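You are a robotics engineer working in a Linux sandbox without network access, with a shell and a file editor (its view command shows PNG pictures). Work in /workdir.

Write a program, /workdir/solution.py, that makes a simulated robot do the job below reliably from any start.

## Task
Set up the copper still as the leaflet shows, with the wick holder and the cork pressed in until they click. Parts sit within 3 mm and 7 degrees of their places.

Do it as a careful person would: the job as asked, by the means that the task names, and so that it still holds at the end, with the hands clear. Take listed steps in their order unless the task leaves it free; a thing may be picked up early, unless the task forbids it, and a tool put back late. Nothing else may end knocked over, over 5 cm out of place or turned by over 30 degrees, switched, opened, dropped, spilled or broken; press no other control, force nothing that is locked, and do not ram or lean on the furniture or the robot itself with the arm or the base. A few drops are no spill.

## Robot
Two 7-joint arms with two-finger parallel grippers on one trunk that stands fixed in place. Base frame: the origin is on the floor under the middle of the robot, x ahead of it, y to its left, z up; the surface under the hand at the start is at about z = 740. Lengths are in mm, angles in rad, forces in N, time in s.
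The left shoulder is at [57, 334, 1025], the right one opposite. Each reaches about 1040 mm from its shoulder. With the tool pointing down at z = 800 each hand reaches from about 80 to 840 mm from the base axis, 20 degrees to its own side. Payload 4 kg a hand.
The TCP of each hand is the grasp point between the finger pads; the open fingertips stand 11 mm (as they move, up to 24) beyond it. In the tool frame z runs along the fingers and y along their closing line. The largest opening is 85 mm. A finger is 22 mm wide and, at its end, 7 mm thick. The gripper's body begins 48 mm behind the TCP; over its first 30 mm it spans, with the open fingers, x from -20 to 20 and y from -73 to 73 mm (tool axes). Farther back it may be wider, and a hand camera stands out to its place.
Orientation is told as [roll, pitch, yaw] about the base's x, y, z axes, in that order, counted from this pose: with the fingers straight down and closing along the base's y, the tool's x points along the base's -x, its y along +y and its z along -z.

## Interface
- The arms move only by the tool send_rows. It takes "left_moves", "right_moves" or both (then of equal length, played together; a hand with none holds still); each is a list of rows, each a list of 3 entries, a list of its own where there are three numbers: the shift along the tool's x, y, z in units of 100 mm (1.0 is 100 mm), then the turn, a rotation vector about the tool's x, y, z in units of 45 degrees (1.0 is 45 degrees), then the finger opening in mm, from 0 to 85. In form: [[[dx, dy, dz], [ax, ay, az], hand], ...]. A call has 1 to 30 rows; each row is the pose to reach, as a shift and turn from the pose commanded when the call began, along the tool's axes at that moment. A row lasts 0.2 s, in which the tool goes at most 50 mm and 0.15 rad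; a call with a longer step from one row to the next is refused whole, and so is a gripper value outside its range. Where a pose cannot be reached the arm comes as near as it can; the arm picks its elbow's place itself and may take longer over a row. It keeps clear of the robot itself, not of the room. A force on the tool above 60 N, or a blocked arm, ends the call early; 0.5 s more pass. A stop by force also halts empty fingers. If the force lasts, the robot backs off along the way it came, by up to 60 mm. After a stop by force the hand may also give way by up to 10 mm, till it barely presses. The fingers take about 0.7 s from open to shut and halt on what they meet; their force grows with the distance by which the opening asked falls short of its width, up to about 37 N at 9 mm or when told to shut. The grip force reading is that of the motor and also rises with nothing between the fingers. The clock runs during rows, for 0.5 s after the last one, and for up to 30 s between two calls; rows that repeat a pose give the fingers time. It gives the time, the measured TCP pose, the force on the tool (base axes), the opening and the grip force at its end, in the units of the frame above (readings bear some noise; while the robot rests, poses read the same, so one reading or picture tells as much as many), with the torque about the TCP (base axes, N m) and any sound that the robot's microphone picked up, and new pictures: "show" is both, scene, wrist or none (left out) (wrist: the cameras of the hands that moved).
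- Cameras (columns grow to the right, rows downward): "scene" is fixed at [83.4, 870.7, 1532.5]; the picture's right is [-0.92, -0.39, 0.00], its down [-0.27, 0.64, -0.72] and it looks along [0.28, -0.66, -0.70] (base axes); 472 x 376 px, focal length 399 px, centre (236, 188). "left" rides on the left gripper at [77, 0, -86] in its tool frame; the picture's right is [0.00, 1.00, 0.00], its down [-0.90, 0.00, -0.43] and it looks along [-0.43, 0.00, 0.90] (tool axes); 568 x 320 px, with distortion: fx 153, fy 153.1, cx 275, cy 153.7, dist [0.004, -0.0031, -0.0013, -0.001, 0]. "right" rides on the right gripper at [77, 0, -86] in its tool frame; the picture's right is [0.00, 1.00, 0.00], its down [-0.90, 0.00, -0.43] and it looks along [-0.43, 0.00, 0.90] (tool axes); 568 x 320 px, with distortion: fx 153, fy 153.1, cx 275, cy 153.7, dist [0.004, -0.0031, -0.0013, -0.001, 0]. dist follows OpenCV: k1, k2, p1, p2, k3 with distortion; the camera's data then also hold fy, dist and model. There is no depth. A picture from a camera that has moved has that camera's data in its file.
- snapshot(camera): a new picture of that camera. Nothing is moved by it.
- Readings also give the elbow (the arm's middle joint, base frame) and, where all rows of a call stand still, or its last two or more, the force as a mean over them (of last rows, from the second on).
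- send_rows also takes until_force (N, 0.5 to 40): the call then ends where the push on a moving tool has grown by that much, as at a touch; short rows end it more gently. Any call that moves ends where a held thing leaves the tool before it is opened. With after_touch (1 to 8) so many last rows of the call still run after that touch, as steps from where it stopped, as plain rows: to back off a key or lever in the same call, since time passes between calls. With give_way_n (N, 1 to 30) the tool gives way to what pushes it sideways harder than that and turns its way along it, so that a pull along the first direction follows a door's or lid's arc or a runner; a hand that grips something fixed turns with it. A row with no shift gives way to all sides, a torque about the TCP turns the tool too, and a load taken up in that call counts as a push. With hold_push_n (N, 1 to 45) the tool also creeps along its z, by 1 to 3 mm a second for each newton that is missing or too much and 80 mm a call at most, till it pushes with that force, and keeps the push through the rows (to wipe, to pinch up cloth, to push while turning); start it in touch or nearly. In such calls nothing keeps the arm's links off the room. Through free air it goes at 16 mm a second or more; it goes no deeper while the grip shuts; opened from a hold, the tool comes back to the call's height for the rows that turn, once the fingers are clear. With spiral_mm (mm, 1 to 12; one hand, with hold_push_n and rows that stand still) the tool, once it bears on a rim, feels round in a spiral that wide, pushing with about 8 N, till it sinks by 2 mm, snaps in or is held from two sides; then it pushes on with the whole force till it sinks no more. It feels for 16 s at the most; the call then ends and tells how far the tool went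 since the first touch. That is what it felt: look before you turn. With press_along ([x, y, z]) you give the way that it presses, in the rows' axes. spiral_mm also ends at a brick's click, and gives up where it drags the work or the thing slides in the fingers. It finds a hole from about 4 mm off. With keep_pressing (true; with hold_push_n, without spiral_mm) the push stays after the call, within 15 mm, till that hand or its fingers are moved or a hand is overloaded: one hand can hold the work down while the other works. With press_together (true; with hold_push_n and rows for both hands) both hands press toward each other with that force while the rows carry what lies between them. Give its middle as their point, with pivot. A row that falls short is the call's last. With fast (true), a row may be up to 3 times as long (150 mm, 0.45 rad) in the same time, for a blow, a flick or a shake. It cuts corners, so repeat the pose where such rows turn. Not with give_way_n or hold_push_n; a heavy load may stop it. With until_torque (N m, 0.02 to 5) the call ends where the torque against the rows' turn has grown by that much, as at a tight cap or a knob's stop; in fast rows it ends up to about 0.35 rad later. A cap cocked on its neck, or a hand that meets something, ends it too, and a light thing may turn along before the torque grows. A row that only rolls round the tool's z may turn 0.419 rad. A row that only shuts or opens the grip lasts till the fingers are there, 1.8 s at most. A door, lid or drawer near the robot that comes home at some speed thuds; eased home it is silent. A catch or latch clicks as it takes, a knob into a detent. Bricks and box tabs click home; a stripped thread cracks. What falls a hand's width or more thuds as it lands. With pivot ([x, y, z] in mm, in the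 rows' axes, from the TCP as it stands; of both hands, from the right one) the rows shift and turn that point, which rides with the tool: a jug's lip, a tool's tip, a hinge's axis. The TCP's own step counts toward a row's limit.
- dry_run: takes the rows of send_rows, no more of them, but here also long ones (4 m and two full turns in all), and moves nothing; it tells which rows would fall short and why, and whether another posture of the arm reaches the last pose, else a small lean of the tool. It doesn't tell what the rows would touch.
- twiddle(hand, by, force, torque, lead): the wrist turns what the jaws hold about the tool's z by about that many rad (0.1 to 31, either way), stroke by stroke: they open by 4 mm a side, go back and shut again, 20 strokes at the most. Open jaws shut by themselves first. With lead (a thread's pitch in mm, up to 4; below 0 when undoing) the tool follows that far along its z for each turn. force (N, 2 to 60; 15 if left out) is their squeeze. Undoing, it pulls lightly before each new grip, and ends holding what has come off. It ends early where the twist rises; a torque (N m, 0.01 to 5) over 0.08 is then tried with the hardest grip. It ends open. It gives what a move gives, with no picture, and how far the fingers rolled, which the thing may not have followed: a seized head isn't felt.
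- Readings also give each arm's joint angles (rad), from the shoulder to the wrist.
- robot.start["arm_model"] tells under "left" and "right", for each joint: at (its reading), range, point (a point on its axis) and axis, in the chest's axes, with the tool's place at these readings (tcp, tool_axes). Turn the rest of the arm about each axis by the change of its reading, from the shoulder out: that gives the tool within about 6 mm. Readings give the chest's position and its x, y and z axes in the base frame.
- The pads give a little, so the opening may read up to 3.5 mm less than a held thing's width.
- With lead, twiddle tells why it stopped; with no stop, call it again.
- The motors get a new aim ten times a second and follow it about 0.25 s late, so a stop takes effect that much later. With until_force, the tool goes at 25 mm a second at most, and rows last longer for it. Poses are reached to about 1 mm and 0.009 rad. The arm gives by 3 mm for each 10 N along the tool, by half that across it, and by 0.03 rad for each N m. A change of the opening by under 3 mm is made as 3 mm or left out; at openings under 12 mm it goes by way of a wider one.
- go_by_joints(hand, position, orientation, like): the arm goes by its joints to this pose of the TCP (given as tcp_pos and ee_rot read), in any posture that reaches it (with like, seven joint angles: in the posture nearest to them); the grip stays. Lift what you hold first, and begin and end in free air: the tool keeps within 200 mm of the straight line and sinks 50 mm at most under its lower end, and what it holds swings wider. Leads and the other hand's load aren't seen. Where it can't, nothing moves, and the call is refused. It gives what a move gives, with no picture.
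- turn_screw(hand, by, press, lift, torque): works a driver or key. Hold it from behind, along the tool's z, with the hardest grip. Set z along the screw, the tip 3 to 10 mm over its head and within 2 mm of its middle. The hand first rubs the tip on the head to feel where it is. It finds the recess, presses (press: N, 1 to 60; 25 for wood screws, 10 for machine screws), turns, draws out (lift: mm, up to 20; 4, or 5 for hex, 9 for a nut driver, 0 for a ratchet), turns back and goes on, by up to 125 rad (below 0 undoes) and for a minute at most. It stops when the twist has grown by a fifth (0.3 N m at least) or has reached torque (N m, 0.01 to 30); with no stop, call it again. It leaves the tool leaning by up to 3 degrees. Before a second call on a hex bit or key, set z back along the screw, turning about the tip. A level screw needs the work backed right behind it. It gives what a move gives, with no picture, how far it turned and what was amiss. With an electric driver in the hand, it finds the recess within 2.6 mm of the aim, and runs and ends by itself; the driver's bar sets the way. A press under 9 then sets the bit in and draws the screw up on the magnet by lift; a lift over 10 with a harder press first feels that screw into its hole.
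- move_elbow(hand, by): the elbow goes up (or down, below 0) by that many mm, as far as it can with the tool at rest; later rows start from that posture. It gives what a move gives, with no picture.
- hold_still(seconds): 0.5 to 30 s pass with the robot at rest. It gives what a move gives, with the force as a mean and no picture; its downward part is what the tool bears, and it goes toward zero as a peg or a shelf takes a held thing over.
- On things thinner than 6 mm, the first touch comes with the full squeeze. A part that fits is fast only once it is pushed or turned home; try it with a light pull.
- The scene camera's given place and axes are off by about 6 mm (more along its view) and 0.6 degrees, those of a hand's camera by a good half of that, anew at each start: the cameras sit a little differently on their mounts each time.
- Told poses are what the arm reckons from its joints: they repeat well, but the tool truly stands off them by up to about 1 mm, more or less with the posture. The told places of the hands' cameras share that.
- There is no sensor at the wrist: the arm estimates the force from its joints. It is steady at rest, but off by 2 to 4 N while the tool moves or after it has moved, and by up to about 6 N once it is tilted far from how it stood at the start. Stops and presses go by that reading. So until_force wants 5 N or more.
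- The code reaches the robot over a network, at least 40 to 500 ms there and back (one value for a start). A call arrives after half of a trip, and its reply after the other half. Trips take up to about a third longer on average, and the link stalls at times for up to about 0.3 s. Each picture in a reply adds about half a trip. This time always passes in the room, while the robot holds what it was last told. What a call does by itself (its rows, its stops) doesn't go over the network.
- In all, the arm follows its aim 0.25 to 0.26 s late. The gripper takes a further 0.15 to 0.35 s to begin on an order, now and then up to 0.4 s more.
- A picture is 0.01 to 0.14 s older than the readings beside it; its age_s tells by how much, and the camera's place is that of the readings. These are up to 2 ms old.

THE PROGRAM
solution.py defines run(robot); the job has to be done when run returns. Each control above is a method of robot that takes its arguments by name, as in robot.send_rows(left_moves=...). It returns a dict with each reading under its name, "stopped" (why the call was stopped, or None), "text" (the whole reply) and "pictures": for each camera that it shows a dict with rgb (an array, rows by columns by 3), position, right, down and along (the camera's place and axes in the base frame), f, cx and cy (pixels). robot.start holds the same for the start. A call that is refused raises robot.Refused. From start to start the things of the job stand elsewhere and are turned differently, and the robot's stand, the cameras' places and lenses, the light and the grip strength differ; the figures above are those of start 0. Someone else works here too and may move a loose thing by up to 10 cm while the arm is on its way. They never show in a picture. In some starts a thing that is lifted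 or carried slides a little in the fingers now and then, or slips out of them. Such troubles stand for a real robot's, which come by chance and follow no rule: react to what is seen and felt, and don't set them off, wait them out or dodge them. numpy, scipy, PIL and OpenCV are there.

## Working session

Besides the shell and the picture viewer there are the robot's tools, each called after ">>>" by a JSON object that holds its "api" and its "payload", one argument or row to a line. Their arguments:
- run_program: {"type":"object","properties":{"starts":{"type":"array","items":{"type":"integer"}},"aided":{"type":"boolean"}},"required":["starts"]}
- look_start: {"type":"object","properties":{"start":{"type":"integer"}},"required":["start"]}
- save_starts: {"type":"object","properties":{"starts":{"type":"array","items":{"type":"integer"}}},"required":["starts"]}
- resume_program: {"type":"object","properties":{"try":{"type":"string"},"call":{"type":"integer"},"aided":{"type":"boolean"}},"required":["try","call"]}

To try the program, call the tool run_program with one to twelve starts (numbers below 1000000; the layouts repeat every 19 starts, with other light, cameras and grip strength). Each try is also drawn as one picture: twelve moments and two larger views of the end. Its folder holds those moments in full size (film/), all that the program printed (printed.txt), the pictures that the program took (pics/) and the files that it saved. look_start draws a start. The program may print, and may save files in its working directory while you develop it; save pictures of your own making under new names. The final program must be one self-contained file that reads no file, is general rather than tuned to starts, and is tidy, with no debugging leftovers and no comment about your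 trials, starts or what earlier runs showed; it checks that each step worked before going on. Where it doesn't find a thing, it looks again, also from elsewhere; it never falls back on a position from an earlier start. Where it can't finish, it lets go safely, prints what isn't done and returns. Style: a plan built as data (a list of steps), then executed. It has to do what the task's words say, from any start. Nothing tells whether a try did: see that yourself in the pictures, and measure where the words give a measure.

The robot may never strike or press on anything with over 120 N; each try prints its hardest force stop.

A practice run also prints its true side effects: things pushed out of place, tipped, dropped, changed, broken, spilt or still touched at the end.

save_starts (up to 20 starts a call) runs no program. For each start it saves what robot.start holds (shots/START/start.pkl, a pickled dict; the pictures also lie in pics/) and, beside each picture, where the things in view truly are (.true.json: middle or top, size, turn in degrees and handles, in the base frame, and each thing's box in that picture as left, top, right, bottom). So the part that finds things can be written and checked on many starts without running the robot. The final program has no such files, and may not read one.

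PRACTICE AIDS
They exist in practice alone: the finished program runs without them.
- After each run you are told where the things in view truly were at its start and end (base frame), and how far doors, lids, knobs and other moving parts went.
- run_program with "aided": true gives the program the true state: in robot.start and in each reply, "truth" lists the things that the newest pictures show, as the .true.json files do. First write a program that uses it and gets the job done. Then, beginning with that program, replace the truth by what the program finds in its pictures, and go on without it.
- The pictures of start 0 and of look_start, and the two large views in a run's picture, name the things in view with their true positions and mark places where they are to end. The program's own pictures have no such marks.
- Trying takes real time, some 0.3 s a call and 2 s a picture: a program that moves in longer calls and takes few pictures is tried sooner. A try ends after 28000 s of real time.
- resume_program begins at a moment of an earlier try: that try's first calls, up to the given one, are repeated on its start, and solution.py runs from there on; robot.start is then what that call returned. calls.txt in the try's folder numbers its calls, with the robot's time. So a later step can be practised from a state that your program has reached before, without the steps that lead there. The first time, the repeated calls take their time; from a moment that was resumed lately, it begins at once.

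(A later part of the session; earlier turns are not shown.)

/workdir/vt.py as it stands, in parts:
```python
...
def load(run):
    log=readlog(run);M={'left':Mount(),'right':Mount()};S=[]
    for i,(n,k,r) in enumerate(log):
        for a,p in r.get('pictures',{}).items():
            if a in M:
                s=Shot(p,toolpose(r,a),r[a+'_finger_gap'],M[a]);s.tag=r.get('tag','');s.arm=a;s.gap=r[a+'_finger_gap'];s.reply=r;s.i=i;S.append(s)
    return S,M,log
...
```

>>> {"api": "run_program", "payload": {
  "starts": [95,98,100,102,105,106,108,110]
}}

```text
start 95: the program ran to its end; ended at 859 s after 446 calls; force stops 0; side effects: none; picture: runs/016_start95/film.png
truly, at the start (base frame, mm): still board middle [531.0, 116.0, 756.0], turned 97.0 degrees; spirit lamp middle [465.0, 602.0, 753.0], turned 108.0 degrees; iron leg middle [274.0, 250.0, 786.0], turned -90.0 degrees; iron leg middle [275.0, 203.0, 786.0], turned -90.0 degrees; iron leg middle [275.0, 156.0, 786.0], turned -90.0 degrees; trivet ring middle [605.0, 539.0, 746.0], turned -30.0 degrees; copper boiler middle [491.0, 336.0, 774.0], turned 95.0 degrees; sieve plate middle [300.0, 328.0, 748.0], turned 86.0 degrees; copper column middle [383.0, 351.0, 768.0], turned 27.0 degrees; lavender basket middle [434.0, 524.0, 763.0], turned 78.0 degrees; onion dome middle [296.0, 514.0, 770.0], turned -18.0 degrees; blue flask middle [217.0, 224.0, 765.0], turned -180.0 degrees; small funnel middle [389.0, -20.0, 756.0], turned 124.0 degrees; cooler tripod middle [440.0, -145.0, 786.0], turned -7.0 degrees; cooler can middle [479.0, -247.0, 787.0], turned -6.0 degrees; cooling coil middle [262.0, -265.0, 761.0], turned 99.0 degrees
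truly, at the end (base frame, mm): still board middle [531.0, 116.0, 756.0], turned 97.0 degrees; spirit lamp middle [540.0, 55.0, 771.0], turned 48.0 degrees; iron leg middle [487.0, 48.0, 792.0], turned -120.0 degrees; iron leg middle [274.0, 203.0, 786.0], turned -80.0 degrees; iron leg middle [274.0, 156.0, 786.0], turned -90.0 degrees; trivet ring middle [605.0, 539.0, 746.0], turned -30.0 degrees; copper boiler middle [491.0, 336.0, 774.0], turned 95.0 degrees; sieve plate middle [300.0, 328.0, 748.0], turned 86.0 degrees; copper column middle [383.0, 351.0, 768.0], turned 27.0 degrees; lavender basket middle [434.0, 524.0, 763.0], turned 78.0 degrees; onion dome middle [296.0, 514.0, 770.0], turned -18.0 degrees; blue flask middle [523.0, 187.0, 783.0], turned 171.0 degrees; small funnel middle [523.0, 187.0, 812.0], turned 153.0 degrees; cooler tripod middle [440.0, -145.0, 786.0], turned -7.0 degrees; cooler can middle [479.0, -247.0, 787.0], turned -6.0 degrees; cooling coil middle [262.0, -265.0, 761.0], turned 99.0 degrees
78 END survey cpu 26 
250 TROUBLE the second leg slipped out of the fingers
251 TROUBLE the right arm was stopped: stopped in row 3 (right hand): the held thing left the tool; the commanded pose is now the measured one
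352 TROUBLE not found second leg
442 TROUBLE not found second leg
Given up, as the second leg is not to be found. Not fitted: second leg, third leg, trivet, tripod, boiler, can, sieve, coil, column, lid, basket, dome, pipe, cork, thermometer
446 END fitted 5 cpu 81 t 859.0

start 98: the program ran to its end; ended at 1071 s after 624 calls; force stops 0; side effects: none; picture: runs/016_start98/film.png
truly, at the start (base frame, mm): still board middle [544.0, 61.0, 756.0], turned -92.0 degrees; spirit lamp middle [337.0, 46.0, 753.0], turned -24.0 degrees; iron leg middle [399.0, 211.0, 786.0], turned -90.0 degrees; iron leg middle [399.0, 164.0, 786.0], turned -90.0 degrees; iron leg middle [399.0, 117.0, 786.0], turned -90.0 degrees; trivet ring middle [668.0, 514.0, 746.0], turned -89.0 degrees; copper boiler middle [534.0, 319.0, 774.0], turned -173.0 degrees; sieve plate middle [416.0, 516.0, 748.0], turned -47.0 degrees; copper column middle [521.0, 576.0, 768.0], turned -34.0 degrees; lavender basket middle [447.0, 433.0, 763.0], turned 73.0 degrees; onion dome middle [662.0, 259.0, 770.0], turned 81.0 degrees; blue flask middle [346.0, -88.0, 765.0], turned 176.0 degrees; small funnel middle [521.0, -295.0, 756.0], turned -177.0 degrees; cooler tripod middle [802.0, -252.0, 786.0], turned -82.0 degrees; cooler can middle [549.0, -222.0, 787.0], turned -173.0 degrees; cooling coil middle [612.0, -382.0, 761.0], turned 88.0 degrees
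truly, at the end (base frame, mm): still board middle [545.0, 61.0, 756.0], turned -92.0 degrees; spirit lamp middle [548.0, 123.0, 771.0], turned -34.0 degrees; iron leg middle [522.0, 169.0, 792.0], turned -100.0 degrees; iron leg middle [519.0, 79.0, 792.0], turned -100.0 degrees; trivet ring middle [556.0, 123.0, 818.0], turned -92.0 degrees; copper boiler middle [548.0, 123.0, 850.0], turned 167.0 degrees; copper column middle [549.0, 122.0, 903.0], turned -83.0 degrees; onion dome middle [548.0, 123.0, 951.0], turned 70.0 degrees; blue flask middle [543.0, -11.0, 783.0], turned 166.0 degrees; small funnel middle [543.0, -11.0, 812.0], turned -178.0 degrees; cooler tripod middle [550.0, -11.0, 804.0], turned -92.0 degrees; cooler can middle [543.0, -10.0, 889.0], turned -153.0 degrees; cooling coil middle [543.0, -10.0, 895.0], turned 61.0 degrees; cooler lid middle [543.0, -10.0, 939.0], turned -97.0 degrees; swan neck pipe middle [546.0, 57.0, 978.0], turned -92.0 degrees; thermometer middle [549.0, 123.0, 1014.0], turned -43.0 degrees
77 END survey cpu 26 
The still is set up.
624 END fitted 20 cpu 109 t 1071.0

start 100: the program ran to its end; ended at 1150 s after 642 calls; force stops 0; side effects: none; picture: runs/016_start100/film.png
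truly, at the start (base frame, mm): still board middle [604.0, -42.0, 756.0], turned 64.0 degrees; spirit lamp middle [404.0, 198.0, 753.0], turned -29.0 degrees; iron leg middle [381.0, 129.0, 786.0], turned -87.0 degrees; iron leg middle [383.0, 82.0, 786.0], turned -87.0 degrees; iron leg middle [386.0, 35.0, 786.0], turned -87.0 degrees; trivet ring middle [681.0, 331.0, 746.0], turned 4.0 degrees; copper boiler middle [646.0, 179.0, 774.0], turned -87.0 degrees; sieve plate middle [363.0, 411.0, 748.0], turned -163.0 degrees; copper column middle [622.0, 440.0, 768.0], turned -3.0 degrees; lavender basket middle [539.0, 198.0, 763.0], turned -12.0 degrees; onion dome middle [467.0, 306.0, 770.0], turned 141.0 degrees; blue flask middle [369.0, -235.0, 765.0], turned -147.0 degrees; small funnel middle [497.0, -288.0, 756.0], turned 142.0 degrees; cooler tripod middle [367.0, -322.0, 786.0], turned -2.0 degrees; cooler can middle [472.0, -368.0, 787.0], turned 156.0 degrees; cooling coil middle [724.0, -464.0, 761.0], turned 111.0 degrees
truly, at the end (base frame, mm): still board middle [604.0, -42.0, 756.0], turned 64.0 degrees; spirit lamp middle [578.0, -98.0, 771.0], turned -69.0 degrees; iron leg middle [530.0, -75.0, 792.0], turned -117.0 degrees; iron leg middle [620.0, -69.0, 792.0], turned -107.0 degrees; trivet ring middle [583.0, -93.0, 818.0], turned -56.0 degrees; copper boiler middle [575.0, -97.0, 850.0], turned -119.0 degrees; copper column middle [575.0, -97.0, 903.0], turned -103.0 degrees; lavender basket middle [575.0, -97.0, 916.0], turned 38.0 degrees; onion dome middle [575.0, -96.0, 951.0], turned -170.0 degrees; blue flask middle [635.0, 23.0, 783.0], turned -117.0 degrees; cooler tripod middle [629.0, 26.0, 804.0], turned 65.0 degrees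; cooler can middle [635.0, 23.0, 889.0], turned -94.0 degrees; cooling coil middle [635.0, 23.0, 895.0], turned 77.0 degrees; cooler lid middle [635.0, 23.0, 939.0], turned 118.0 degrees; swan neck pipe middle [605.0, -37.0, 978.0], turned 63.0 degrees; thermometer middle [574.0, -97.0, 1035.0], turned 76.0 degrees
76 END survey cpu 29 
138 TROUBLE the wick holder slipped out of the fingers
152 seek wick holder 0.66 [466.4 -75.2 749.0] 90.0
352 slip 0.02 [ 0.0  0.0 -5.0] 0.0
400 TROUBLE the sieve has been moved
410 seek sieve 0.76 [340.0 350.4 740.0] 0.0
The still is set up.
642 END fitted 20 cpu 113 t 1150.4

start 102: the program ran to its end; ended at 1394 s after 673 calls; force stops 0; side effects: none; picture: runs/016_start102/film.png
truly, at the start (base frame, mm): still board middle [518.0, 4.0, 756.0], turned -96.0 degrees; spirit lamp middle [345.0, 227.0, 753.0], turned 120.0 degrees; iron leg middle [394.0, 154.0, 786.0], turned -96.0 degrees; iron leg middle [389.0, 108.0, 786.0], turned -96.0 degrees; iron leg middle [384.0, 61.0, 786.0], turned -96.0 degrees; trivet ring middle [488.0, 474.0, 746.0], turned -85.0 degrees; copper boiler middle [612.0, 247.0, 774.0], turned -84.0 degrees; sieve plate middle [323.0, 342.0, 748.0], turned -136.0 degrees; copper column middle [435.0, 336.0, 768.0], turned -87.0 degrees; lavender basket middle [365.0, 450.0, 763.0], turned -130.0 degrees; onion dome middle [451.0, 251.0, 770.0], turned -84.0 degrees; blue flask middle [452.0, -350.0, 765.0], turned -165.0 degrees; small funnel middle [293.0, -160.0, 756.0], turned -64.0 degrees; cooler tripod middle [489.0, -205.0, 786.0], turned 131.0 degrees; cooler can middle [725.0, -262.0, 787.0], turned 153.0 degrees; cooling coil middle [284.0, -362.0, 761.0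], turned 149.0 degrees
truly, at the end (base frame, mm): still board middle [518.0, 4.0, 756.0], turned -96.0 degrees; spirit lamp middle [526.0, 67.0, 771.0], turned 101.0 degrees; iron leg middle [577.0, 61.0, 792.0], turned -116.0 degrees; iron leg middle [504.0, 114.0, 792.0], turned -106.0 degrees; iron leg middle [494.0, 24.0, 792.0], turned -106.0 degrees; trivet ring middle [533.0, 66.0, 818.0], turned -97.0 degrees; copper boiler middle [525.0, 66.0, 850.0], turned -104.0 degrees; copper column middle [524.0, 66.0, 903.0], turned -106.0 degrees; onion dome middle [524.0, 65.0, 951.0], turned -104.0 degrees; blue flask middle [511.0, -67.0, 783.0], turned -158.0 degrees; small funnel middle [511.0, -66.0, 812.0], turned -44.0 degrees; cooler tripod middle [507.0, -73.0, 804.0], turned 144.0 degrees; cooler can middle [511.0, -68.0, 889.0], turned 172.0 degrees; cooling coil middle [510.0, -68.0, 895.0], turned 137.0 degrees; cooler lid middle [510.0, -68.0, 939.0], turned 158.0 degrees; swan neck pipe middle [517.0, 0.0, 978.0], turned -96.0 degrees
82 END survey cpu 22 
116 TROUBLE the flask has been moved
126 seek flask 0.72 [ 491.3 -386.4  740.0] 0.0
452 slip 0.88 [15.3  0.0  1.0] -7.0
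454 slip 0.26 [ 4.0  0.0 -0.5] 0.0
461 TROUBLE the coil does not go in
463 TROUBLE put back 
466 slip 0.29 [-23.2   0.0   2.3] 11.0
484 slip 0.78 [15.3  0.0  1.0] -7.0
487 slip 0.02 [ 6.9  0.0 -0.9] 0.0
514 slip 0.03 [ 0.0 -0.0 -5.0] 0.0
The still is set up.
673 END fitted 20 cpu 122 t 1393.9

start 105: the program ran to its end; ended at 1096 s after 575 calls; force stops 0; side effects: none; picture: runs/016_start105/film.png
truly, at the start (base frame, mm): still board middle [650.0, -80.0, 756.0], turned -90.0 degrees; spirit lamp middle [492.0, 143.0, 753.0], turned -107.0 degrees; iron leg middle [499.0, 61.0, 786.0], turned -90.0 degrees; iron leg middle [499.0, 14.0, 786.0], turned -90.0 degrees; iron leg middle [500.0, -33.0, 786.0], turned -90.0 degrees; trivet ring middle [672.0, 241.0, 746.0], turned -168.0 degrees; copper boiler middle [833.0, 234.0, 774.0], turned -143.0 degrees; sieve plate middle [601.0, 128.0, 748.0], turned -108.0 degrees; copper column middle [489.0, 410.0, 768.0], turned 9.0 degrees; lavender basket middle [540.0, 270.0, 763.0], turned 91.0 degrees; onion dome middle [446.0, 271.0, 770.0], turned -101.0 degrees; blue flask middle [547.0, -308.0, 765.0], turned 5.0 degrees; small funnel middle [456.0, 53.0, 756.0], turned 72.0 degrees; cooler tripod middle [437.0, -381.0, 786.0], turned 149.0 degrees; cooler can middle [647.0, -359.0, 787.0], turned -94.0 degrees; cooling coil middle [624.0, -569.0, 761.0], turned -15.0 degrees
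truly, at the end (base frame, mm): still board middle [650.0, -80.0, 756.0], turned -90.0 degrees; spirit lamp middle [650.0, -18.0, 771.0], turned -129.0 degrees; iron leg middle [702.0, -18.0, 792.0], turned -30.0 degrees; iron leg middle [623.0, 27.0, 792.0], turned -110.0 degrees; trivet ring middle [659.0, -18.0, 818.0], turned -89.0 degrees; copper boiler middle [650.0, -18.0, 850.0], turned -163.0 degrees; sieve plate middle [651.0, -18.0, 879.0], turned -57.0 degrees; copper column middle [489.0, 410.0, 768.0], turned 9.0 degrees; lavender basket middle [540.0, 270.0, 763.0], turned 91.0 degrees; onion dome middle [446.0, 271.0, 770.0], turned -101.0 degrees; blue flask middle [653.0, -156.0, 786.0], turned 26.0 degrees; small funnel middle [657.0, -164.0, 815.0], turned 104.0 degrees; cooler tripod middle [656.0, -176.0, 808.0], turned 153.0 degrees; cooler can middle [680.0, -204.0, 885.0], turned -78.0 degrees; cooling coil middle [577.0, -339.0, 760.0], turned 32.0 degrees; cooler lid middle [511.0, -497.0, 750.0], turned -54.0 degrees
76 END survey cpu 25 
148 TROUBLE the wick holder lies otherwise than it seemed
180 TROUBLE the wick holder slipped out of the fingers
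190 seek wick holder 0.62 [568.4 204.2 757.9] 126.0
500 slip 0.01 [ 4.0  0.0 -0.0] 0.0
521 slip 0.36 [55.1  0.0 13.6] -28.0
525 slip 0.08 [-0.0 -0.0 -8.0] 0.0
529 TROUBLE the coil does not go in
530 TROUBLE put back 
532 slip 1.59 [113.5  -0.0  84.1] -73.0
532 TROUBLE the right arm finds no free way
532 TROUBLE put back 
534 slip 0.1 [-4.8  0.0 -1.5] 0.0
545 TROUBLE the can is no longer in its place
547 TROUBLE the can is no longer in its place
552 TROUBLE the can is no longer in its place
554 TROUBLE the can is no longer in its place
556 TROUBLE the can is no longer in its place
561 TROUBLE the can is no longer in its place
563 TROUBLE the can is no longer in its place
565 TROUBLE the can is no longer in its place
571 TROUBLE the can is no longer in its place
Given up, as the can is no longer in its place. Not fitted: coil, column, lid, basket, dome, pipe, cork, thermometer
575 END fitted 12 cpu 127 t 1096.2

start 106: the program ran to its end; ended at 1425 s after 735 calls; force stops 0; side effects: none; picture: runs/016_start106/film.png
truly, at the start (base frame, mm): still board middle [529.0, 113.0, 756.0], turned -4.0 degrees; spirit lamp middle [329.0, 407.0, 753.0], turned 104.0 degrees; iron leg middle [345.0, 265.0, 786.0], turned -88.0 degrees; iron leg middle [347.0, 218.0, 786.0], turned -88.0 degrees; iron leg middle [349.0, 171.0, 786.0], turned -88.0 degrees; trivet ring middle [625.0, 538.0, 746.0], turned 13.0 degrees; copper boiler middle [656.0, 356.0, 774.0], turned -11.0 degrees; sieve plate middle [545.0, 388.0, 748.0], turned -99.0 degrees; copper column middle [461.0, 268.0, 768.0], turned -68.0 degrees; lavender basket middle [321.0, 498.0, 763.0], turned -159.0 degrees; onion dome middle [439.0, 575.0, 770.0], turned -12.0 degrees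; blue flask middle [467.0, -32.0, 765.0], turned 87.0 degrees; small funnel middle [276.0, -126.0, 756.0], turned 122.0 degrees; cooler tripod middle [423.0, -237.0, 786.0], turned -141.0 degrees; cooler can middle [423.0, -118.0, 787.0], turned 59.0 degrees; cooling coil middle [683.0, -249.0, 761.0], turned 163.0 degrees
truly, at the end (base frame, mm): still board middle [529.0, 113.0, 756.0], turned -4.0 degrees; trivet ring middle [468.0, 126.0, 818.0], turned -4.0 degrees; copper boiler middle [467.0, 118.0, 850.0], turned -41.0 degrees; copper column middle [467.0, 119.0, 903.0], turned -88.0 degrees; onion dome middle [467.0, 119.0, 951.0], turned -72.0 degrees; blue flask middle [601.0, 108.0, 783.0], turned 137.0 degrees; cooler tripod middle [606.0, 104.0, 804.0], turned -124.0 degrees; cooler can middle [600.0, 108.0, 889.0], turned 89.0 degrees; cooling coil middle [600.0, 108.0, 895.0], turned 93.0 degrees; cooler lid middle [600.0, 107.0, 939.0], turned -173.0 degrees; swan neck pipe middle [532.0, 114.0, 978.0], turned -5.0 degrees; thermometer middle [466.0, 120.0, 1014.0], turned -113.0 degrees; bored cork middle [466.0, 120.0, 1009.0], turned -133.0 degrees
79 END survey cpu 24 
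202 TROUBLE the wick holder does not click
207 TROUBLE the wick holder got out of place
219 seek wick holder 0.57 [554.1 317.1 749.0] 90.0
548 TROUBLE the lid has been moved
560 seek lid 0.82 [ 416.7 -225.1  740.0] 0.0
The still is set up.
735 END fitted 20 cpu 137 t 1424.8

start 108: the program ran to its end; ended at 1191 s after 676 calls; force stops 0; side effects: none; picture: runs/016_start108/film.png
truly, at the start (base frame, mm): still board middle [658.0, 105.0, 756.0], turned -100.0 degrees; spirit lamp middle [524.0, 459.0, 753.0], turned -9.0 degrees; iron leg middle [489.0, 277.0, 786.0], turned -93.0 degrees; iron leg middle [487.0, 230.0, 786.0], turned -93.0 degrees; iron leg middle [485.0, 184.0, 786.0], turned -93.0 degrees; trivet ring middle [789.0, 512.0, 746.0], turned 104.0 degrees; copper boiler middle [734.0, 335.0, 774.0], turned -115.0 degrees; sieve plate middle [507.0, 375.0, 748.0], turned 156.0 degrees; copper column middle [641.0, 460.0, 768.0], turned 62.0 degrees; lavender basket middle [518.0, 536.0, 763.0], turned -112.0 degrees; onion dome middle [613.0, 341.0, 770.0], turned -81.0 degrees; blue flask middle [523.0, -333.0, 765.0], turned 81.0 degrees; small funnel middle [645.0, -297.0, 756.0], turned 1.0 degrees; cooler tripod middle [512.0, -205.0, 786.0], turned 152.0 degrees; cooler can middle [603.0, -383.0, 787.0], turned -27.0 degrees; cooling coil middle [704.0, -139.0, 761.0], turned -31.0 degrees
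truly, at the end (base frame, mm): still board middle [658.0, 107.0, 756.0], turned -99.0 degrees; spirit lamp middle [668.0, 167.0, 771.0], turned -45.0 degrees; trivet ring middle [663.0, 161.0, 818.0], turned 141.0 degrees; copper boiler middle [734.0, 335.0, 774.0], turned -115.0 degrees; sieve plate middle [507.0, 375.0, 748.0], turned 156.0 degrees; copper column middle [641.0, 460.0, 768.0], turned 62.0 degrees; lavender basket middle [518.0, 536.0, 763.0], turned -112.0 degrees; onion dome middle [613.0, 341.0, 770.0], turned -81.0 degrees; blue flask middle [646.0, 36.0, 783.0], turned -129.0 degrees; small funnel middle [646.0, 36.0, 812.0], turned -17.0 degrees; cooler tripod middle [543.0, -230.0, 762.0], turned -131.0 degrees; cooler can middle [603.0, -383.0, 787.0], turned -27.0 degrees; cooling coil middle [704.0, -139.0, 761.0], turned -31.0 degrees; cooler lid middle [551.0, -102.0, 750.0], turned 109.0 degrees; swan neck pipe middle [772.0, -151.0, 790.0], turned -96.0 degrees; thermometer middle [413.0, 60.0, 756.0], turned -34.0 degrees
80 END survey cpu 25 
216 TROUBLE the wick holder does not click
222 TROUBLE the wick holder got out of place
231 seek wick holder 0.66 [790.4 185.5 749.0] 90.0
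291 TROUBLE the funnel has been moved
300 seek funnel 0.75 [ 697.3 -365.6  743.7] 62.0
314 slip 0.08 [7.8 0.0 1.1] -16.0
321 TROUBLE the funnel does not go in
323 TROUBLE put back 
344 slip 0.13 [7.8 0.0 1.1] -16.0
351 TROUBLE the funnel does not go in
353 TROUBLE put back 
486 TROUBLE the tripod slipped out of the fingers
585 TROUBLE not found tripod
673 TROUBLE not found tripod
Given up, as the tripod is not to be found. Not fitted: tripod, boiler, can, sieve, coil, column, lid, basket, dome, pipe, cork, thermometer
676 END fitted 8 cpu 111 t 1191.4

start 110: the program ran to its end; ended at 1469 s after 691 calls; force stops 0; side effects: none; picture: runs/016_start110/film.png
truly, at the start (base frame, mm): still board middle [596.0, -42.0, 756.0], turned -84.0 degrees; spirit lamp middle [375.0, 139.0, 753.0], turned -167.0 degrees; iron leg middle [441.0, 173.0, 786.0], turned -90.0 degrees; iron leg middle [441.0, 126.0, 786.0], turned -90.0 degrees; iron leg middle [441.0, 79.0, 786.0], turned -90.0 degrees; trivet ring middle [700.0, 361.0, 746.0], turned -90.0 degrees; copper boiler middle [602.0, 201.0, 774.0], turned 104.0 degrees; sieve plate middle [440.0, 453.0, 748.0], turned -111.0 degrees; copper column middle [551.0, 328.0, 768.0], turned -20.0 degrees; lavender basket middle [445.0, 274.0, 763.0], turned 43.0 degrees; onion dome middle [742.0, -49.0, 770.0], turned 18.0 degrees; blue flask middle [755.0, -202.0, 765.0], turned 61.0 degrees; small funnel middle [377.0, 49.0, 756.0], turned -60.0 degrees; cooler tripod middle [577.0, -248.0, 786.0], turned 150.0 degrees; cooler can middle [447.0, -221.0, 787.0], turned 75.0 degrees; cooling coil middle [762.0, -563.0, 760.0], turned 127.0 degrees
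truly, at the end (base frame, mm): still board middle [596.0, -42.0, 756.0], turned -84.0 degrees; spirit lamp middle [590.0, 19.0, 771.0], turned -175.0 degrees; iron leg middle [642.0, 24.0, 792.0], turned -137.0 degrees; iron leg middle [560.0, 62.0, 792.0], turned -88.0 degrees; trivet ring middle [598.0, 20.0, 818.0], turned -85.0 degrees; copper boiler middle [589.0, 19.0, 850.0], turned 84.0 degrees; copper column middle [590.0, 20.0, 903.0], turned -52.0 degrees; lavender basket middle [590.0, 19.0, 916.0], turned -27.0 degrees; onion dome middle [748.0, -133.0, 766.0], turned -4.0 degrees; blue flask middle [602.0, -114.0, 783.0], turned 101.0 degrees; cooler tripod middle [600.0, -120.0, 804.0], turned 156.0 degrees; cooler can middle [602.0, -113.0, 889.0], turned 76.0 degrees; cooling coil middle [602.0, -113.0, 895.0], turned -58.0 degrees; cooler lid middle [602.0, -113.0, 939.0], turned 110.0 degrees; swan neck pipe middle [718.0, -338.0, 790.0], turned -98.0 degrees; thermometer middle [478.0, 36.0, 755.0], turned -89.0 degrees
80 END survey cpu 35 
431 slip 0.26 [23.2  0.0  2.3] -11.0
434 slip 0.01 [13.7  0.0 -2.8] 0.0
441 TROUBLE the coil does not go in
443 TROUBLE put back 
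462 slip 0.33 [14.0  0.0  0.0] 0.0
466 slip 0.05 [ 4.0  0.0 -8.1] 0.0
473 TROUBLE the coil does not go in
475 TROUBLE put back 
478 slip 0.36 [44.2  0.0  8.6] -22.0
495 TROUBLE the coil got out of place
507 seek coil 0.58 [399.6 489.5 760.5] 90.0
524 slip 0.65 [15.3  0.0  1.0] -7.0
531 TROUBLE the coil does not go in
533 TROUBLE put back 
535 slip 0.05 [13.9 -0.0 -1.8] 0.0
537 slip 0.15 [-27.1   0.0   3.1] 13.0
658 TROUBLE the dome slipped out of the fingers
668 seek dome 0.43 [ 747.3 -128.6  740.0] 0.0
679 TROUBLE the fingers met something on their way to the dome
688 seek dome 0.51 [ 748.1 -108.6  783.8] 126.0
688 TROUBLE there is no way to take the dome
688 TROUBLE there is no way to take the dome
688 TROUBLE there is no way to take the dome
688 TROUBLE there is no way to take the dome
688 TROUBLE there is no way to take the dome
688 TROUBLE there is no way to take the dome
688 TROUBLE there is no way to take the dome
688 TROUBLE there is no way to take the dome
688 TROUBLE there is no way to take the dome
688 TROUBLE there is no way to take the dome
Given up, as there is no way to take the dome. Not fitted: dome, pipe, cork, thermometer
691 END fitted 16 cpu 260 t 1468.6
```

```bash
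cd /workdir && python3 ns.py 016_start95 016_start100 016_start108; cat nv.py; cat t42.py
```

```text
== 016_start95 <78 END survey cpu 26>
78 lamp: l[0 0] ins[0.6 0.2]0.0 q0.72 off[-0.1 -0.2 -0.4] t1.4
101 flask: r[14 14] ins[0.3 -0.2]0.2 q0.67 off[0.0 -0.2 0.8] t0.8
126 wick h: RELAY r[4 8] ins[-0.1 0.2]-0.2 RELAY r[47 43] ins[0.5 -0.1]0.4 r[0 0] ins[0.1 0.2]6.4 push[-0.0 0.3 5.5] wiggle[-0.0 0.6 4.3] push20[0.6 1.5 -2.6] SNAP q0.7  off[0.6 1.0 -0.5] t1.2
189 funnel: l[0 0] ins[0.7 -0.7]0.0 q0.74 off[1.2 -0.3 0.5] t0.5
214 first : r[0 0] ins[-0.9 0.2]0.2 q0.67 off[1.1 0.2 -0.1] t0.9
239 second: r[0 0] <250 TROUBLE the second leg slipped out of the fingers> <251 TROUBLE the right arm was stopped: stopped in row 3 (right hand): th> <446 END fitted 5 cpu 81 t 859.0>
== 016_start100 <76 END survey cpu 29>
76 lamp: r[0 0] ins[0.0 -0.3]-0.0 q0.65 off[-0.9 0.5 -0.6] t1.0
102 flask: l[0 0] ins[-0.1 0.2]0.1 q0.73 off[-0.1 0.3 0.3] t0.6
127 wick h: RELAY l[33 57] <138 TROUBLE the wick holder slipped out of the fingers> <152 seek wick holder 0.66 [466.4 -75.2 749.0] 90.0> RELAY l[33 57] ins[0.9 -0.3]0.2 l[0 0] ins[0.0 -0.1]6.3 push[0.0 0.0 5.5] wiggle[0.5 -0.5 4.1] push20[1.9 -1.4 -4.4] SNAP q0.7  off[0.7 -0.1 -0.8] t0.1
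200 funnel: r[0 0] ins[0.6 -0.5]0.2 q0.84 off[-0.5 -0.1 0.2] t0.7
225 first : r[0 0] ins[0.6 0.5]-0.1 q0.63 off[0.2 0.2 0.1] t0.2
247 second: r[0 0] ins[0.3 0.5]0.2 q0.62 off[-0.0 0.4 0.0] t0.5
269 third : r[0 0] ins[0.4 0.3]0.2 q0.64 off[0.3 0.6 -0.1] t0.6
291 trivet: l[0 0] ins[-0.4 -0.1]-0.2 q0.72 off[0.3 0.0 0.1] t0.6
316 tripod: l[14 14] ins[0.2 -0.5]0.2 q0.75 off[2.0 -0.7 -0.1] t0.9
338 boiler: l[0 0] <352 slip 0.02 [0.0 0.0 -5.0] 0.0> ins[-0.5 -0.2]0.5 q0.69 off[-1.9 -0.4 0.5] t0.9
362 can: r[14 14] ins[0.2 -0.0]0.2 q0.61 off[3.5 0.7 -0.6] t1.0
388 sieve: l[29 29] <400 TROUBLE the sieve has been moved> <410 seek sieve 0.76 [340.0 350.4 740.0] 0.0> r[14 14] ins[0.2 -0.1]-0.0 q0.68 off[-0.9 1.0 -2.9] t3.3
436 coil: r[16 86] ins[-0.2 0.2]0.1 q0.63 off[0.9 -0.3 -0.2] t0.3
459 column: l[14 14] ins[0.5 -0.1]-0.4 q0.72 off[-1.6 0.6 0.6] t0.3
485 lid: r[14 14] ins[0.8 -0.5]-0.0 q0.71 off[1.1 -1.0 -1.7] t1.3
512 basket: l[14 14] ins[0.1 -0.6]-0.4 q0.75 off[-1.3 0.3 -0.3] t0.5
539 dome: l[14 14] ins[0.2 -0.6]-0.5 q0.7  off[-2.2 0.8 -0.2] t0.5
560 pipe: r[14 14] ins[0.4 -0.2]-0.4 q0.62 off[0.7 1.4 -0.2] t1.5
591 cork: r[0 0] ins[0.4 0.2]1.3 push20[0.6 0.4 -3.1] SNAP q0.76 off[-0.0 2.1 -0.5] t1.0
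614 thermo: r[21 72] ins[0.1 0.0]-0.1 q0.73 off[-2.3 -1.0 -1.4] t0.7 <642 END fitted 20 cpu 113 t 1150.4>
== 016_start108 <80 END survey cpu 25>
80 lamp: l[0 0] ins[0.4 0.5]-0.1 q0.71 off[-0.3 0.5 -0.9] t1.0
103 flask: r[14 14] ins[-0.0 0.6]-0.1 q0.62 off[0.3 -1.3 0.4] t1.1
132 wick h: RELAY l[34 26] ins[-0.3 -0.3]-0.4 RELAY l[47 43] ins[-0.7 -1.2]0.3 r[14 14] ins[0.1 0.1]6.7 push[0.3 0.3 5.7] wiggle[1.0 0.7 4.3] push20[3.1 1.6 -2.7] q0.41 off[-0.0 0.9 -0.7] t1.1 press 4.3 -4.1  q0.35 off[-1.1 0.7 -0.6] t0.7 q0.3  off[-1.1 3.2 -2.0] t1.3 q0.36 off[-1.2 0.6 -0.8] t0.8 <216 TROUBLE the wick holder does not click> <222 TROUBLE the wick holder got out of place> <231 seek wick holder 0.66 [790.4 185.5 749.0] 90.0> RELAY l[33 57] ins[-0.4 -0.0]-0.0 r[14 14] ins[0.1 0.3]7.0 push[0.2 0.3 6.2] wiggle[0.2 0.4 4.8] push20[1.2 1.1 -3.7] SNAP q0.56 off[0.2 0.8 -2.4] t2.4
282 funnel: r[14 14] <291 TROUBLE the funnel has been moved> <300 seek funnel 0.75 [697.3 -365.6 743.7] 62.0> r[17 57] <314 slip 0.08 [7.8 0.0 1.1] -16.0> ins[1.0 0.4]11.3 push[0.3 0.8 10.9] wiggle[0.3 1.7 10.5] spiral[2.8 1.3 5.6] HELD <321 TROUBLE the funnel does not go in> <323 TROUBLE put back> ins[0.0 0.3]1.1 r[17 57] <344 slip 0.13 [7.8 0.0 1.1] -16.0> ins[0.3 -0.3]11.0 push[0.8 -0.3 10.7] wiggle[0.7 0.7 10.3] spiral[4.8 -5.6 6.3] <351 TROUBLE the funnel does not go in> <353 TROUBLE put back> ins[0.2 0.1]0.3 r[14 57] ins[0.1 0.3]-0.3 q0.87 off[0.2 -2.2 0.2] t2.2
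382 first : l[0 0] ins[0.0 0.3]0.2 q0.63 off[-3.1 0.8 0.8] t3.2
407 second: l[0 0] ins[-0.1 0.3]-0.2 q0.62 off[-0.2 -0.2 -0.1] t0.4
429 third : l[0 0] ins[0.5 -0.1]0.1 q0.63 off[-2.9 1.0 0.6] t3.5
451 trivet: l[14 14] ins[-0.1 -1.2]-1.5 q0.68 off[0.2 -0.2 -0.4] t0.5
473 tripod: l[14 14] <486 TROUBLE the tripod slipped out of the fingers> <676 END fitted 8 cpu 111 t 1191.4>
# python3 nv.py RUN regex [size] [from] [to] [raw]: sheet of the pictures that notes refer to
from vt import *
import re
def shape_of(n): return {'board':BOARD,'leaflet':LEAFLET,'leg rack':LEG_RACK,'pipe rack':PIPE_RACK}.get(n) or KINDS[n].shape
def notes(run):
    log=readlog(run);pics=[];out=[];n=0
    for name,k,r in log:
        if name=='note':
            out.append((n,k,pics[-3:]))
        else:
            n+=name!='start'
            for a,p in r.get('pictures',{}).items():
                if a!='scene': pics.append((a,p,r))
    return out,log
def mkshot(x,k):
    a,p,r=x;s=Shot(p,toolpose(r,a),r[a+'_finger_gap'],Mount(k['state']['fix'][a]));s.arm=a;return s
if __name__=='__main__':
    ims=[];a=sys.argv;size=float(a[3]) if len(a)>3 else 0;lo,hi=(int(a[4]),int(a[5])) if len(a)>5 else (0,9999)
    for run in a[1].split(','):
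      N,log=notes(run)
      for n,k,pics in N:
        if lo<=n<=hi and re.search(a[2],k['line']) and 'show' in k:
            for x in pics[-k.get('shots',1):]:
                s=mkshot(x,k);items=[(shape_of(m),p) for m,p in k['show']];sh,p=items[0]
                sz=size or np.clip(3.2*sh.reach*153/np.linalg.norm(s.eye-carry(p,sh.middle)),50,330)
                im=overlay(s,[] if len(a)>6 else items,carry(p,sh.middle),sz,300)
                cv2.putText(im,run[-2:]+' '+k['line'][:26],(2,12),0,.45,(255,255,255));ims.append(im)
    print(len(ims));sheet(ims[:24],min(6,len(ims)))
from vt import *
log=readlog(sys.argv[1]);R=[tuple(map(int,a.split('-'))) for a in sys.argv[2:]];n=0
for name,k,r in log:
    if name=='note':
        if any(a<=n<=b for a,b in R) and k['what'] not in('hover','aside'): print('     ',' '.join(k['line'].split())[:110])
        continue
    n+=name!='start'
    if any(a<=n<=b for a,b in R) and name!='snapshot':
        h='left' if 'left_moves' in k or k.get('hand')=='left' else 'right';rows=k.get(h+'_moves',[])
        print(n,h[0],len(rows),'t%.1f'%r['t'],np.round(r[h+'_tcp_pos']),'gap',r[h+'_finger_gap'],'g',r[h+'_grasp_force'],'F',r[h+'_force'][2],(r['stopped'] or '')[8:60],r.get('heard') or '')
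```

```bash
cd /workdir && python3 t42.py 016_start95 246-256; python3 t42.py 016_start108 185-224 482-490; python3 t42.py 016_start110 654-662; python3 t42.py 016_start100 134-140
```

```text
246 r 4 t465.3 [276. 204. 860.] gap 29.6 g 0.0 F -1.1  
248 r 11 t468.6 [276. 203. 804.] gap 29.6 g 0.0 F 1.4  
249 r 1 t469.9 [276. 203. 804.] gap 14.8 g 24.3 F 2.3  
      249 grip [-0.4 0.3 0.6] [-0.2 0.1 0.1] gap 0.0 [ 1.9 -0.4 2.3]
      249 gripped
250 r 3 t471.3 [276. 205. 843.] gap 0.0 g 19.0 F 0.4  
      250 TROUBLE the second leg slipped out of the fingers
251 r 3 t472.4 [276. 204. 866.] gap 0.0 g 19.3 F -1.9 in row 3 (right hand): the held thing left the tool; 
      251 TROUBLE the right arm was stopped: stopped in row 3 (right hand): the held thing left the tool; the comman
252 r 1 t473.3 [276. 203. 876.] gap 0.0 g 19.3 F -0.9  
253 r 0 t474.2 [276. 203. 876.] gap 0.0 g 19.1 F -0.9  
254 r 12 t478.1 [ 345. -290. 1069.] gap 0.0 g 19.6 F -2.1  
255 r 0 t482.4 [ 662. -248. 1444.] gap 0.0 g 18.8 F -0.5  
256 l 0 t485.9 [ 345.  400. 1071.] gap 48.6 g 0.1 F 0.2  
185 r 4 t351.5 [ 474. -353.  777.] gap 32.9 g 0.0 F 0.5  
186 r 1 t352.7 [ 474. -353.  777.] gap 18.0 g 21.2 F 0.6  
      186 grip [0.2 0.2 0.3] [0.1 0.1 0.2] gap 0.0 [-0.2 2.9 0.6]
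      186 gripped
187 r 3 t353.8 [ 473. -354.  812.] gap 18.0 g 21.6 F 0.1  
      188 hold gap 0.0
189 r 23 t359.3 [615.  47. 899.] gap 18.0 g 21.8 F -0.4  
190 r 6 t361.2 [668. 165. 835.] gap 18.0 g 21.7 F -0.2  
      191 hold gap 0.0
192 r 3 t362.6 [667. 165. 825.] gap 18.0 g 22.1 F 0.8  
193 r 13 t364.9 [667. 165. 821.] gap 18.0 g 21.3 F 1.2 in row 9 (right hand): the force on the tool changed 
      193 insert err [0.1 0.1] left 6.7 [0.7 2.3 1.2] [-31.0 -4.0 4.0] True
194 r 10 t367.5 [667. 166. 820.] gap 18.0 g 21.1 F 7.9  
      194 push [0.3 0.3 5.7] [0.1 1.0 7.9] 3 []
195 r 24 t372.9 [668. 166. 818.] gap 18.0 g 21.5 F 8.3  
      195 wiggle [1.0 0.7 4.3] [-1.5 2.0 8.3] 5 []
196 r 10 t375.4 [670. 167. 811.] gap 18.0 g 21.7 F 17.5  
      196 push20 [ 3.1 1.6 -2.7] [-0.9 0.0 17.5] []
197 r 1 t377.0 [670. 167. 811.] gap 32.9 g 0.1 F 1.8  
198 r 3 t378.2 [666. 166. 824.] gap 32.9 g 0.1 F -2.2  
199 r 0 t379.0 [670. 166. 841.] gap 32.9 g 0.0 F -1.0  
201 r 23 t384.5 [571.  -2. 918.] gap 32.9 g 0.0 F 1.1  
202 r 8 t386.9 [604. 141. 810.] gap 32.9 g 0.1 F 0.3  
      203 sight board 0.83 [ 0.0 -0.5 0.1] 0.0
      203 inspect 0.41 moved [-0.3 0.4 -0.7] off [-0.0 0.9 -0.7] tilt 1.1
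204 r 23 t392.4 [669. 164. 847.] gap 0.0 g 17.9 F 0.1  
205 r 0 t393.6 [668. 165. 847.] gap 0.0 g 17.7 F -0.4  
206 r 14 t396.6 [669. 166. 831.] gap 0.0 g 17.9 F 1.3 in row 12 (right hand): the force on the tool change 
207 r 10 t399.6 [681. 165. 823.] gap 0.0 g 17.7 F 2.9 in row 10 (right hand): the arm was blocked; the com 
      207 press 4.3 -4.1 [-1.2 2.0 2.9] ["stopped in row 12 (right hand): the force on the tool changed by as much a
208 r 2 t400.6 [680. 166. 846.] gap 0.0 g 17.9 F -0.2  
209 r 0 t401.4 [682. 165. 848.] gap 0.0 g 17.6 F -0.1  
211 r 23 t406.8 [542.  80. 897.] gap 30.0 g 0.0 F -0.1  
212 r 7 t408.8 [656.  98. 812.] gap 30.0 g 0.0 F 1.4  
      213 sight board 0.84 [ 0.2 -0.1 -0.2] -0.1
      213 inspect 0.35 moved [-0.8 -0.2 -0.6] off [-1.1 0.7 -0.6] tilt 0.7
      213 inspect 0.3 moved [-0.9 2.1 -2.0] off [-1.1 3.2 -2.0] tilt 1.3
214 r 23 t414.4 [571. 137. 923.] gap 30.0 g 0.0 F 1.4  
215 r 8 t416.7 [679. 207. 890.] gap 30.0 g 0.0 F -0.4  
      216 inspect 0.36 moved [-0.8 -0.2 -0.8] off [-1.2 0.6 -0.8] tilt 0.8
      216 TROUBLE the wick holder does not click
217 r 23 t424.6 [ 404. -202. 1038.] gap 30.0 g 0.1 F -0.4  
218 r 5 t426.3 [ 345. -290. 1070.] gap 30.0 g 0.1 F 0.1  
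219 r 0 t429.7 [ 662. -247. 1445.] gap 30.0 g 0.1 F -0.5  
220 l 0 t433.0 [ 345.  400. 1070.] gap 32.9 g 0.0 F -0.7  
221 l 10 t435.7 [610. 186. 828.] gap 32.9 g 0.1 F -0.4  
      222 sight board 0.78 [-0.9 1.0 0.1] 0.0
      222 TROUBLE the wick holder got out of place
223 l 4 t437.4 [609. 186. 873.] gap 32.9 g 0.1 F -2.1  
224 l 2 t438.4 [613. 197. 898.] gap 32.9 g 0.0 F -1.8  
482 l 8 t875.5 [ 513. -197.  834.] gap 71.5 g 0.1 F 1.0  
483 l 1 t877.4 [ 513. -197.  835.] gap 55.7 g 22.0 F 0.8  
      483 grip [-0.5 0.6 0.7] [-0.4 0.4 0.3] gap -0.7 [0.0 0.2 0.8]
      483 gripped
484 l 4 t878.7 [ 513. -197.  880.] gap 55.7 g 21.7 F -4.1  
      485 hold gap -0.7
486 l 15 t880.8 [ 513. -196.  994.] gap 34.8 g 1.8 F -0.1 in row 5 (left hand): the held thing left the tool;  
      486 TROUBLE the tripod slipped out of the fingers
487 l 1 t882.1 [ 513. -196. 1004.] gap 0.0 g 17.8 F -1.3  
488 l 0 t882.9 [ 513. -196. 1004.] gap 0.0 g 17.9 F -1.2  
489 l 14 t887.0 [ 346.  399. 1070.] gap 0.0 g 17.8 F -1.1  
490 l 0 t891.1 [ 650.  476. 1444.] gap 0.0 g 18.3 F -1.7  
654 r 1 t1381.8 [738. -50. 838.] gap 35.9 g 0.1 F 0.6  
656 r 5 t1383.9 [738. -50. 814.] gap 35.9 g 0.2 F 0.7  
657 r 1 t1385.5 [738. -50. 814.] gap 20.7 g 23.1 F 1.3  
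      657 grip [-0.2 -0.1 0.0] [-0.2 -0.2 -0.1] gap -0.1 [-1.4 0.3 1.3]
      657 gripped
658 r 4 t1387.0 [738. -50. 859.] gap 0.0 g 17.4 F -0.6 in row 4 (right hand): the held thing left the tool; 
      658 TROUBLE the dome slipped out of the fingers
659 r 2 t1388.2 [738. -51. 874.] gap 0.0 g 17.5 F -2.3  
660 r 0 t1389.1 [738. -50. 874.] gap 0.0 g 17.9 F -2.4  
661 r 2 t1390.3 [688. -80. 898.] gap 0.0 g 17.7 F -1.6  
134 l 6 t244.8 [ 454. -193.  769.] gap 32.8 g 0.1 F -1.4  
135 l 1 t246.1 [ 454. -193.  769.] gap 18.0 g 32.8 F -1.3  
      135 grip [ 0.1 -0.4 0.5] [ 0.1 -0.4 0.5] gap 0.0 [-0.4 0.6 -1.3]
      135 gripped
136 l 3 t247.3 [ 453. -193.  804.] gap 18.0 g 32.9 F -1.3  
      137 hold gap 0.0
138 l 22 t250.7 [475. -53. 840.] gap 0.0 g 26.9 F -0.4 in row 11 (left hand): the held thing left the tool; 
      138 TROUBLE the wick holder slipped out of the fingers
139 l 3 t251.9 [475. -52. 874.] gap 0.0 g 26.4 F -0.5  
140 l 0 t252.8 [475. -53. 874.] gap 0.0 g 27.2 F -0.4  
```

View /workdir/runs/016_start100/film.png

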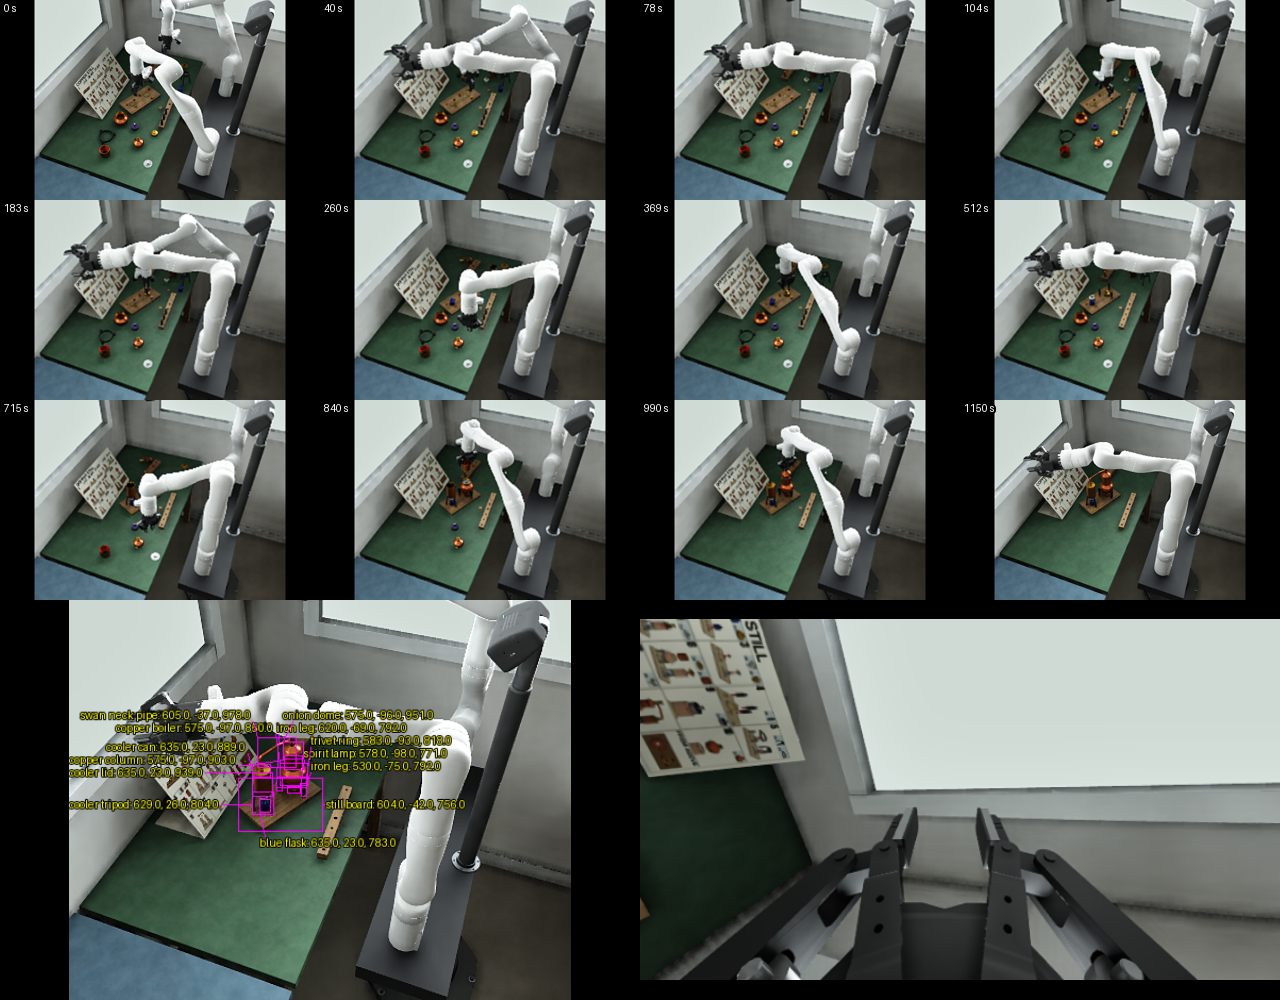

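```bash
cd /workdir && python3 nv.py 016_start100,016_start98 'inspect|hold|hover|sight thermo' 110 600 700 raw; python3 - <<'EOF'
import json,glob
for k in (5,3,8):
    for f in glob.glob(f'/workdir/shots/{k}/**/*.true.json',recursive=True):
        d=json.load(open(f))
        for t in (d if isinstance(d,list) else d.get('things',[])):
            if 'thermo' in str(t): print(k,t)
EOF
```

```text
18
```

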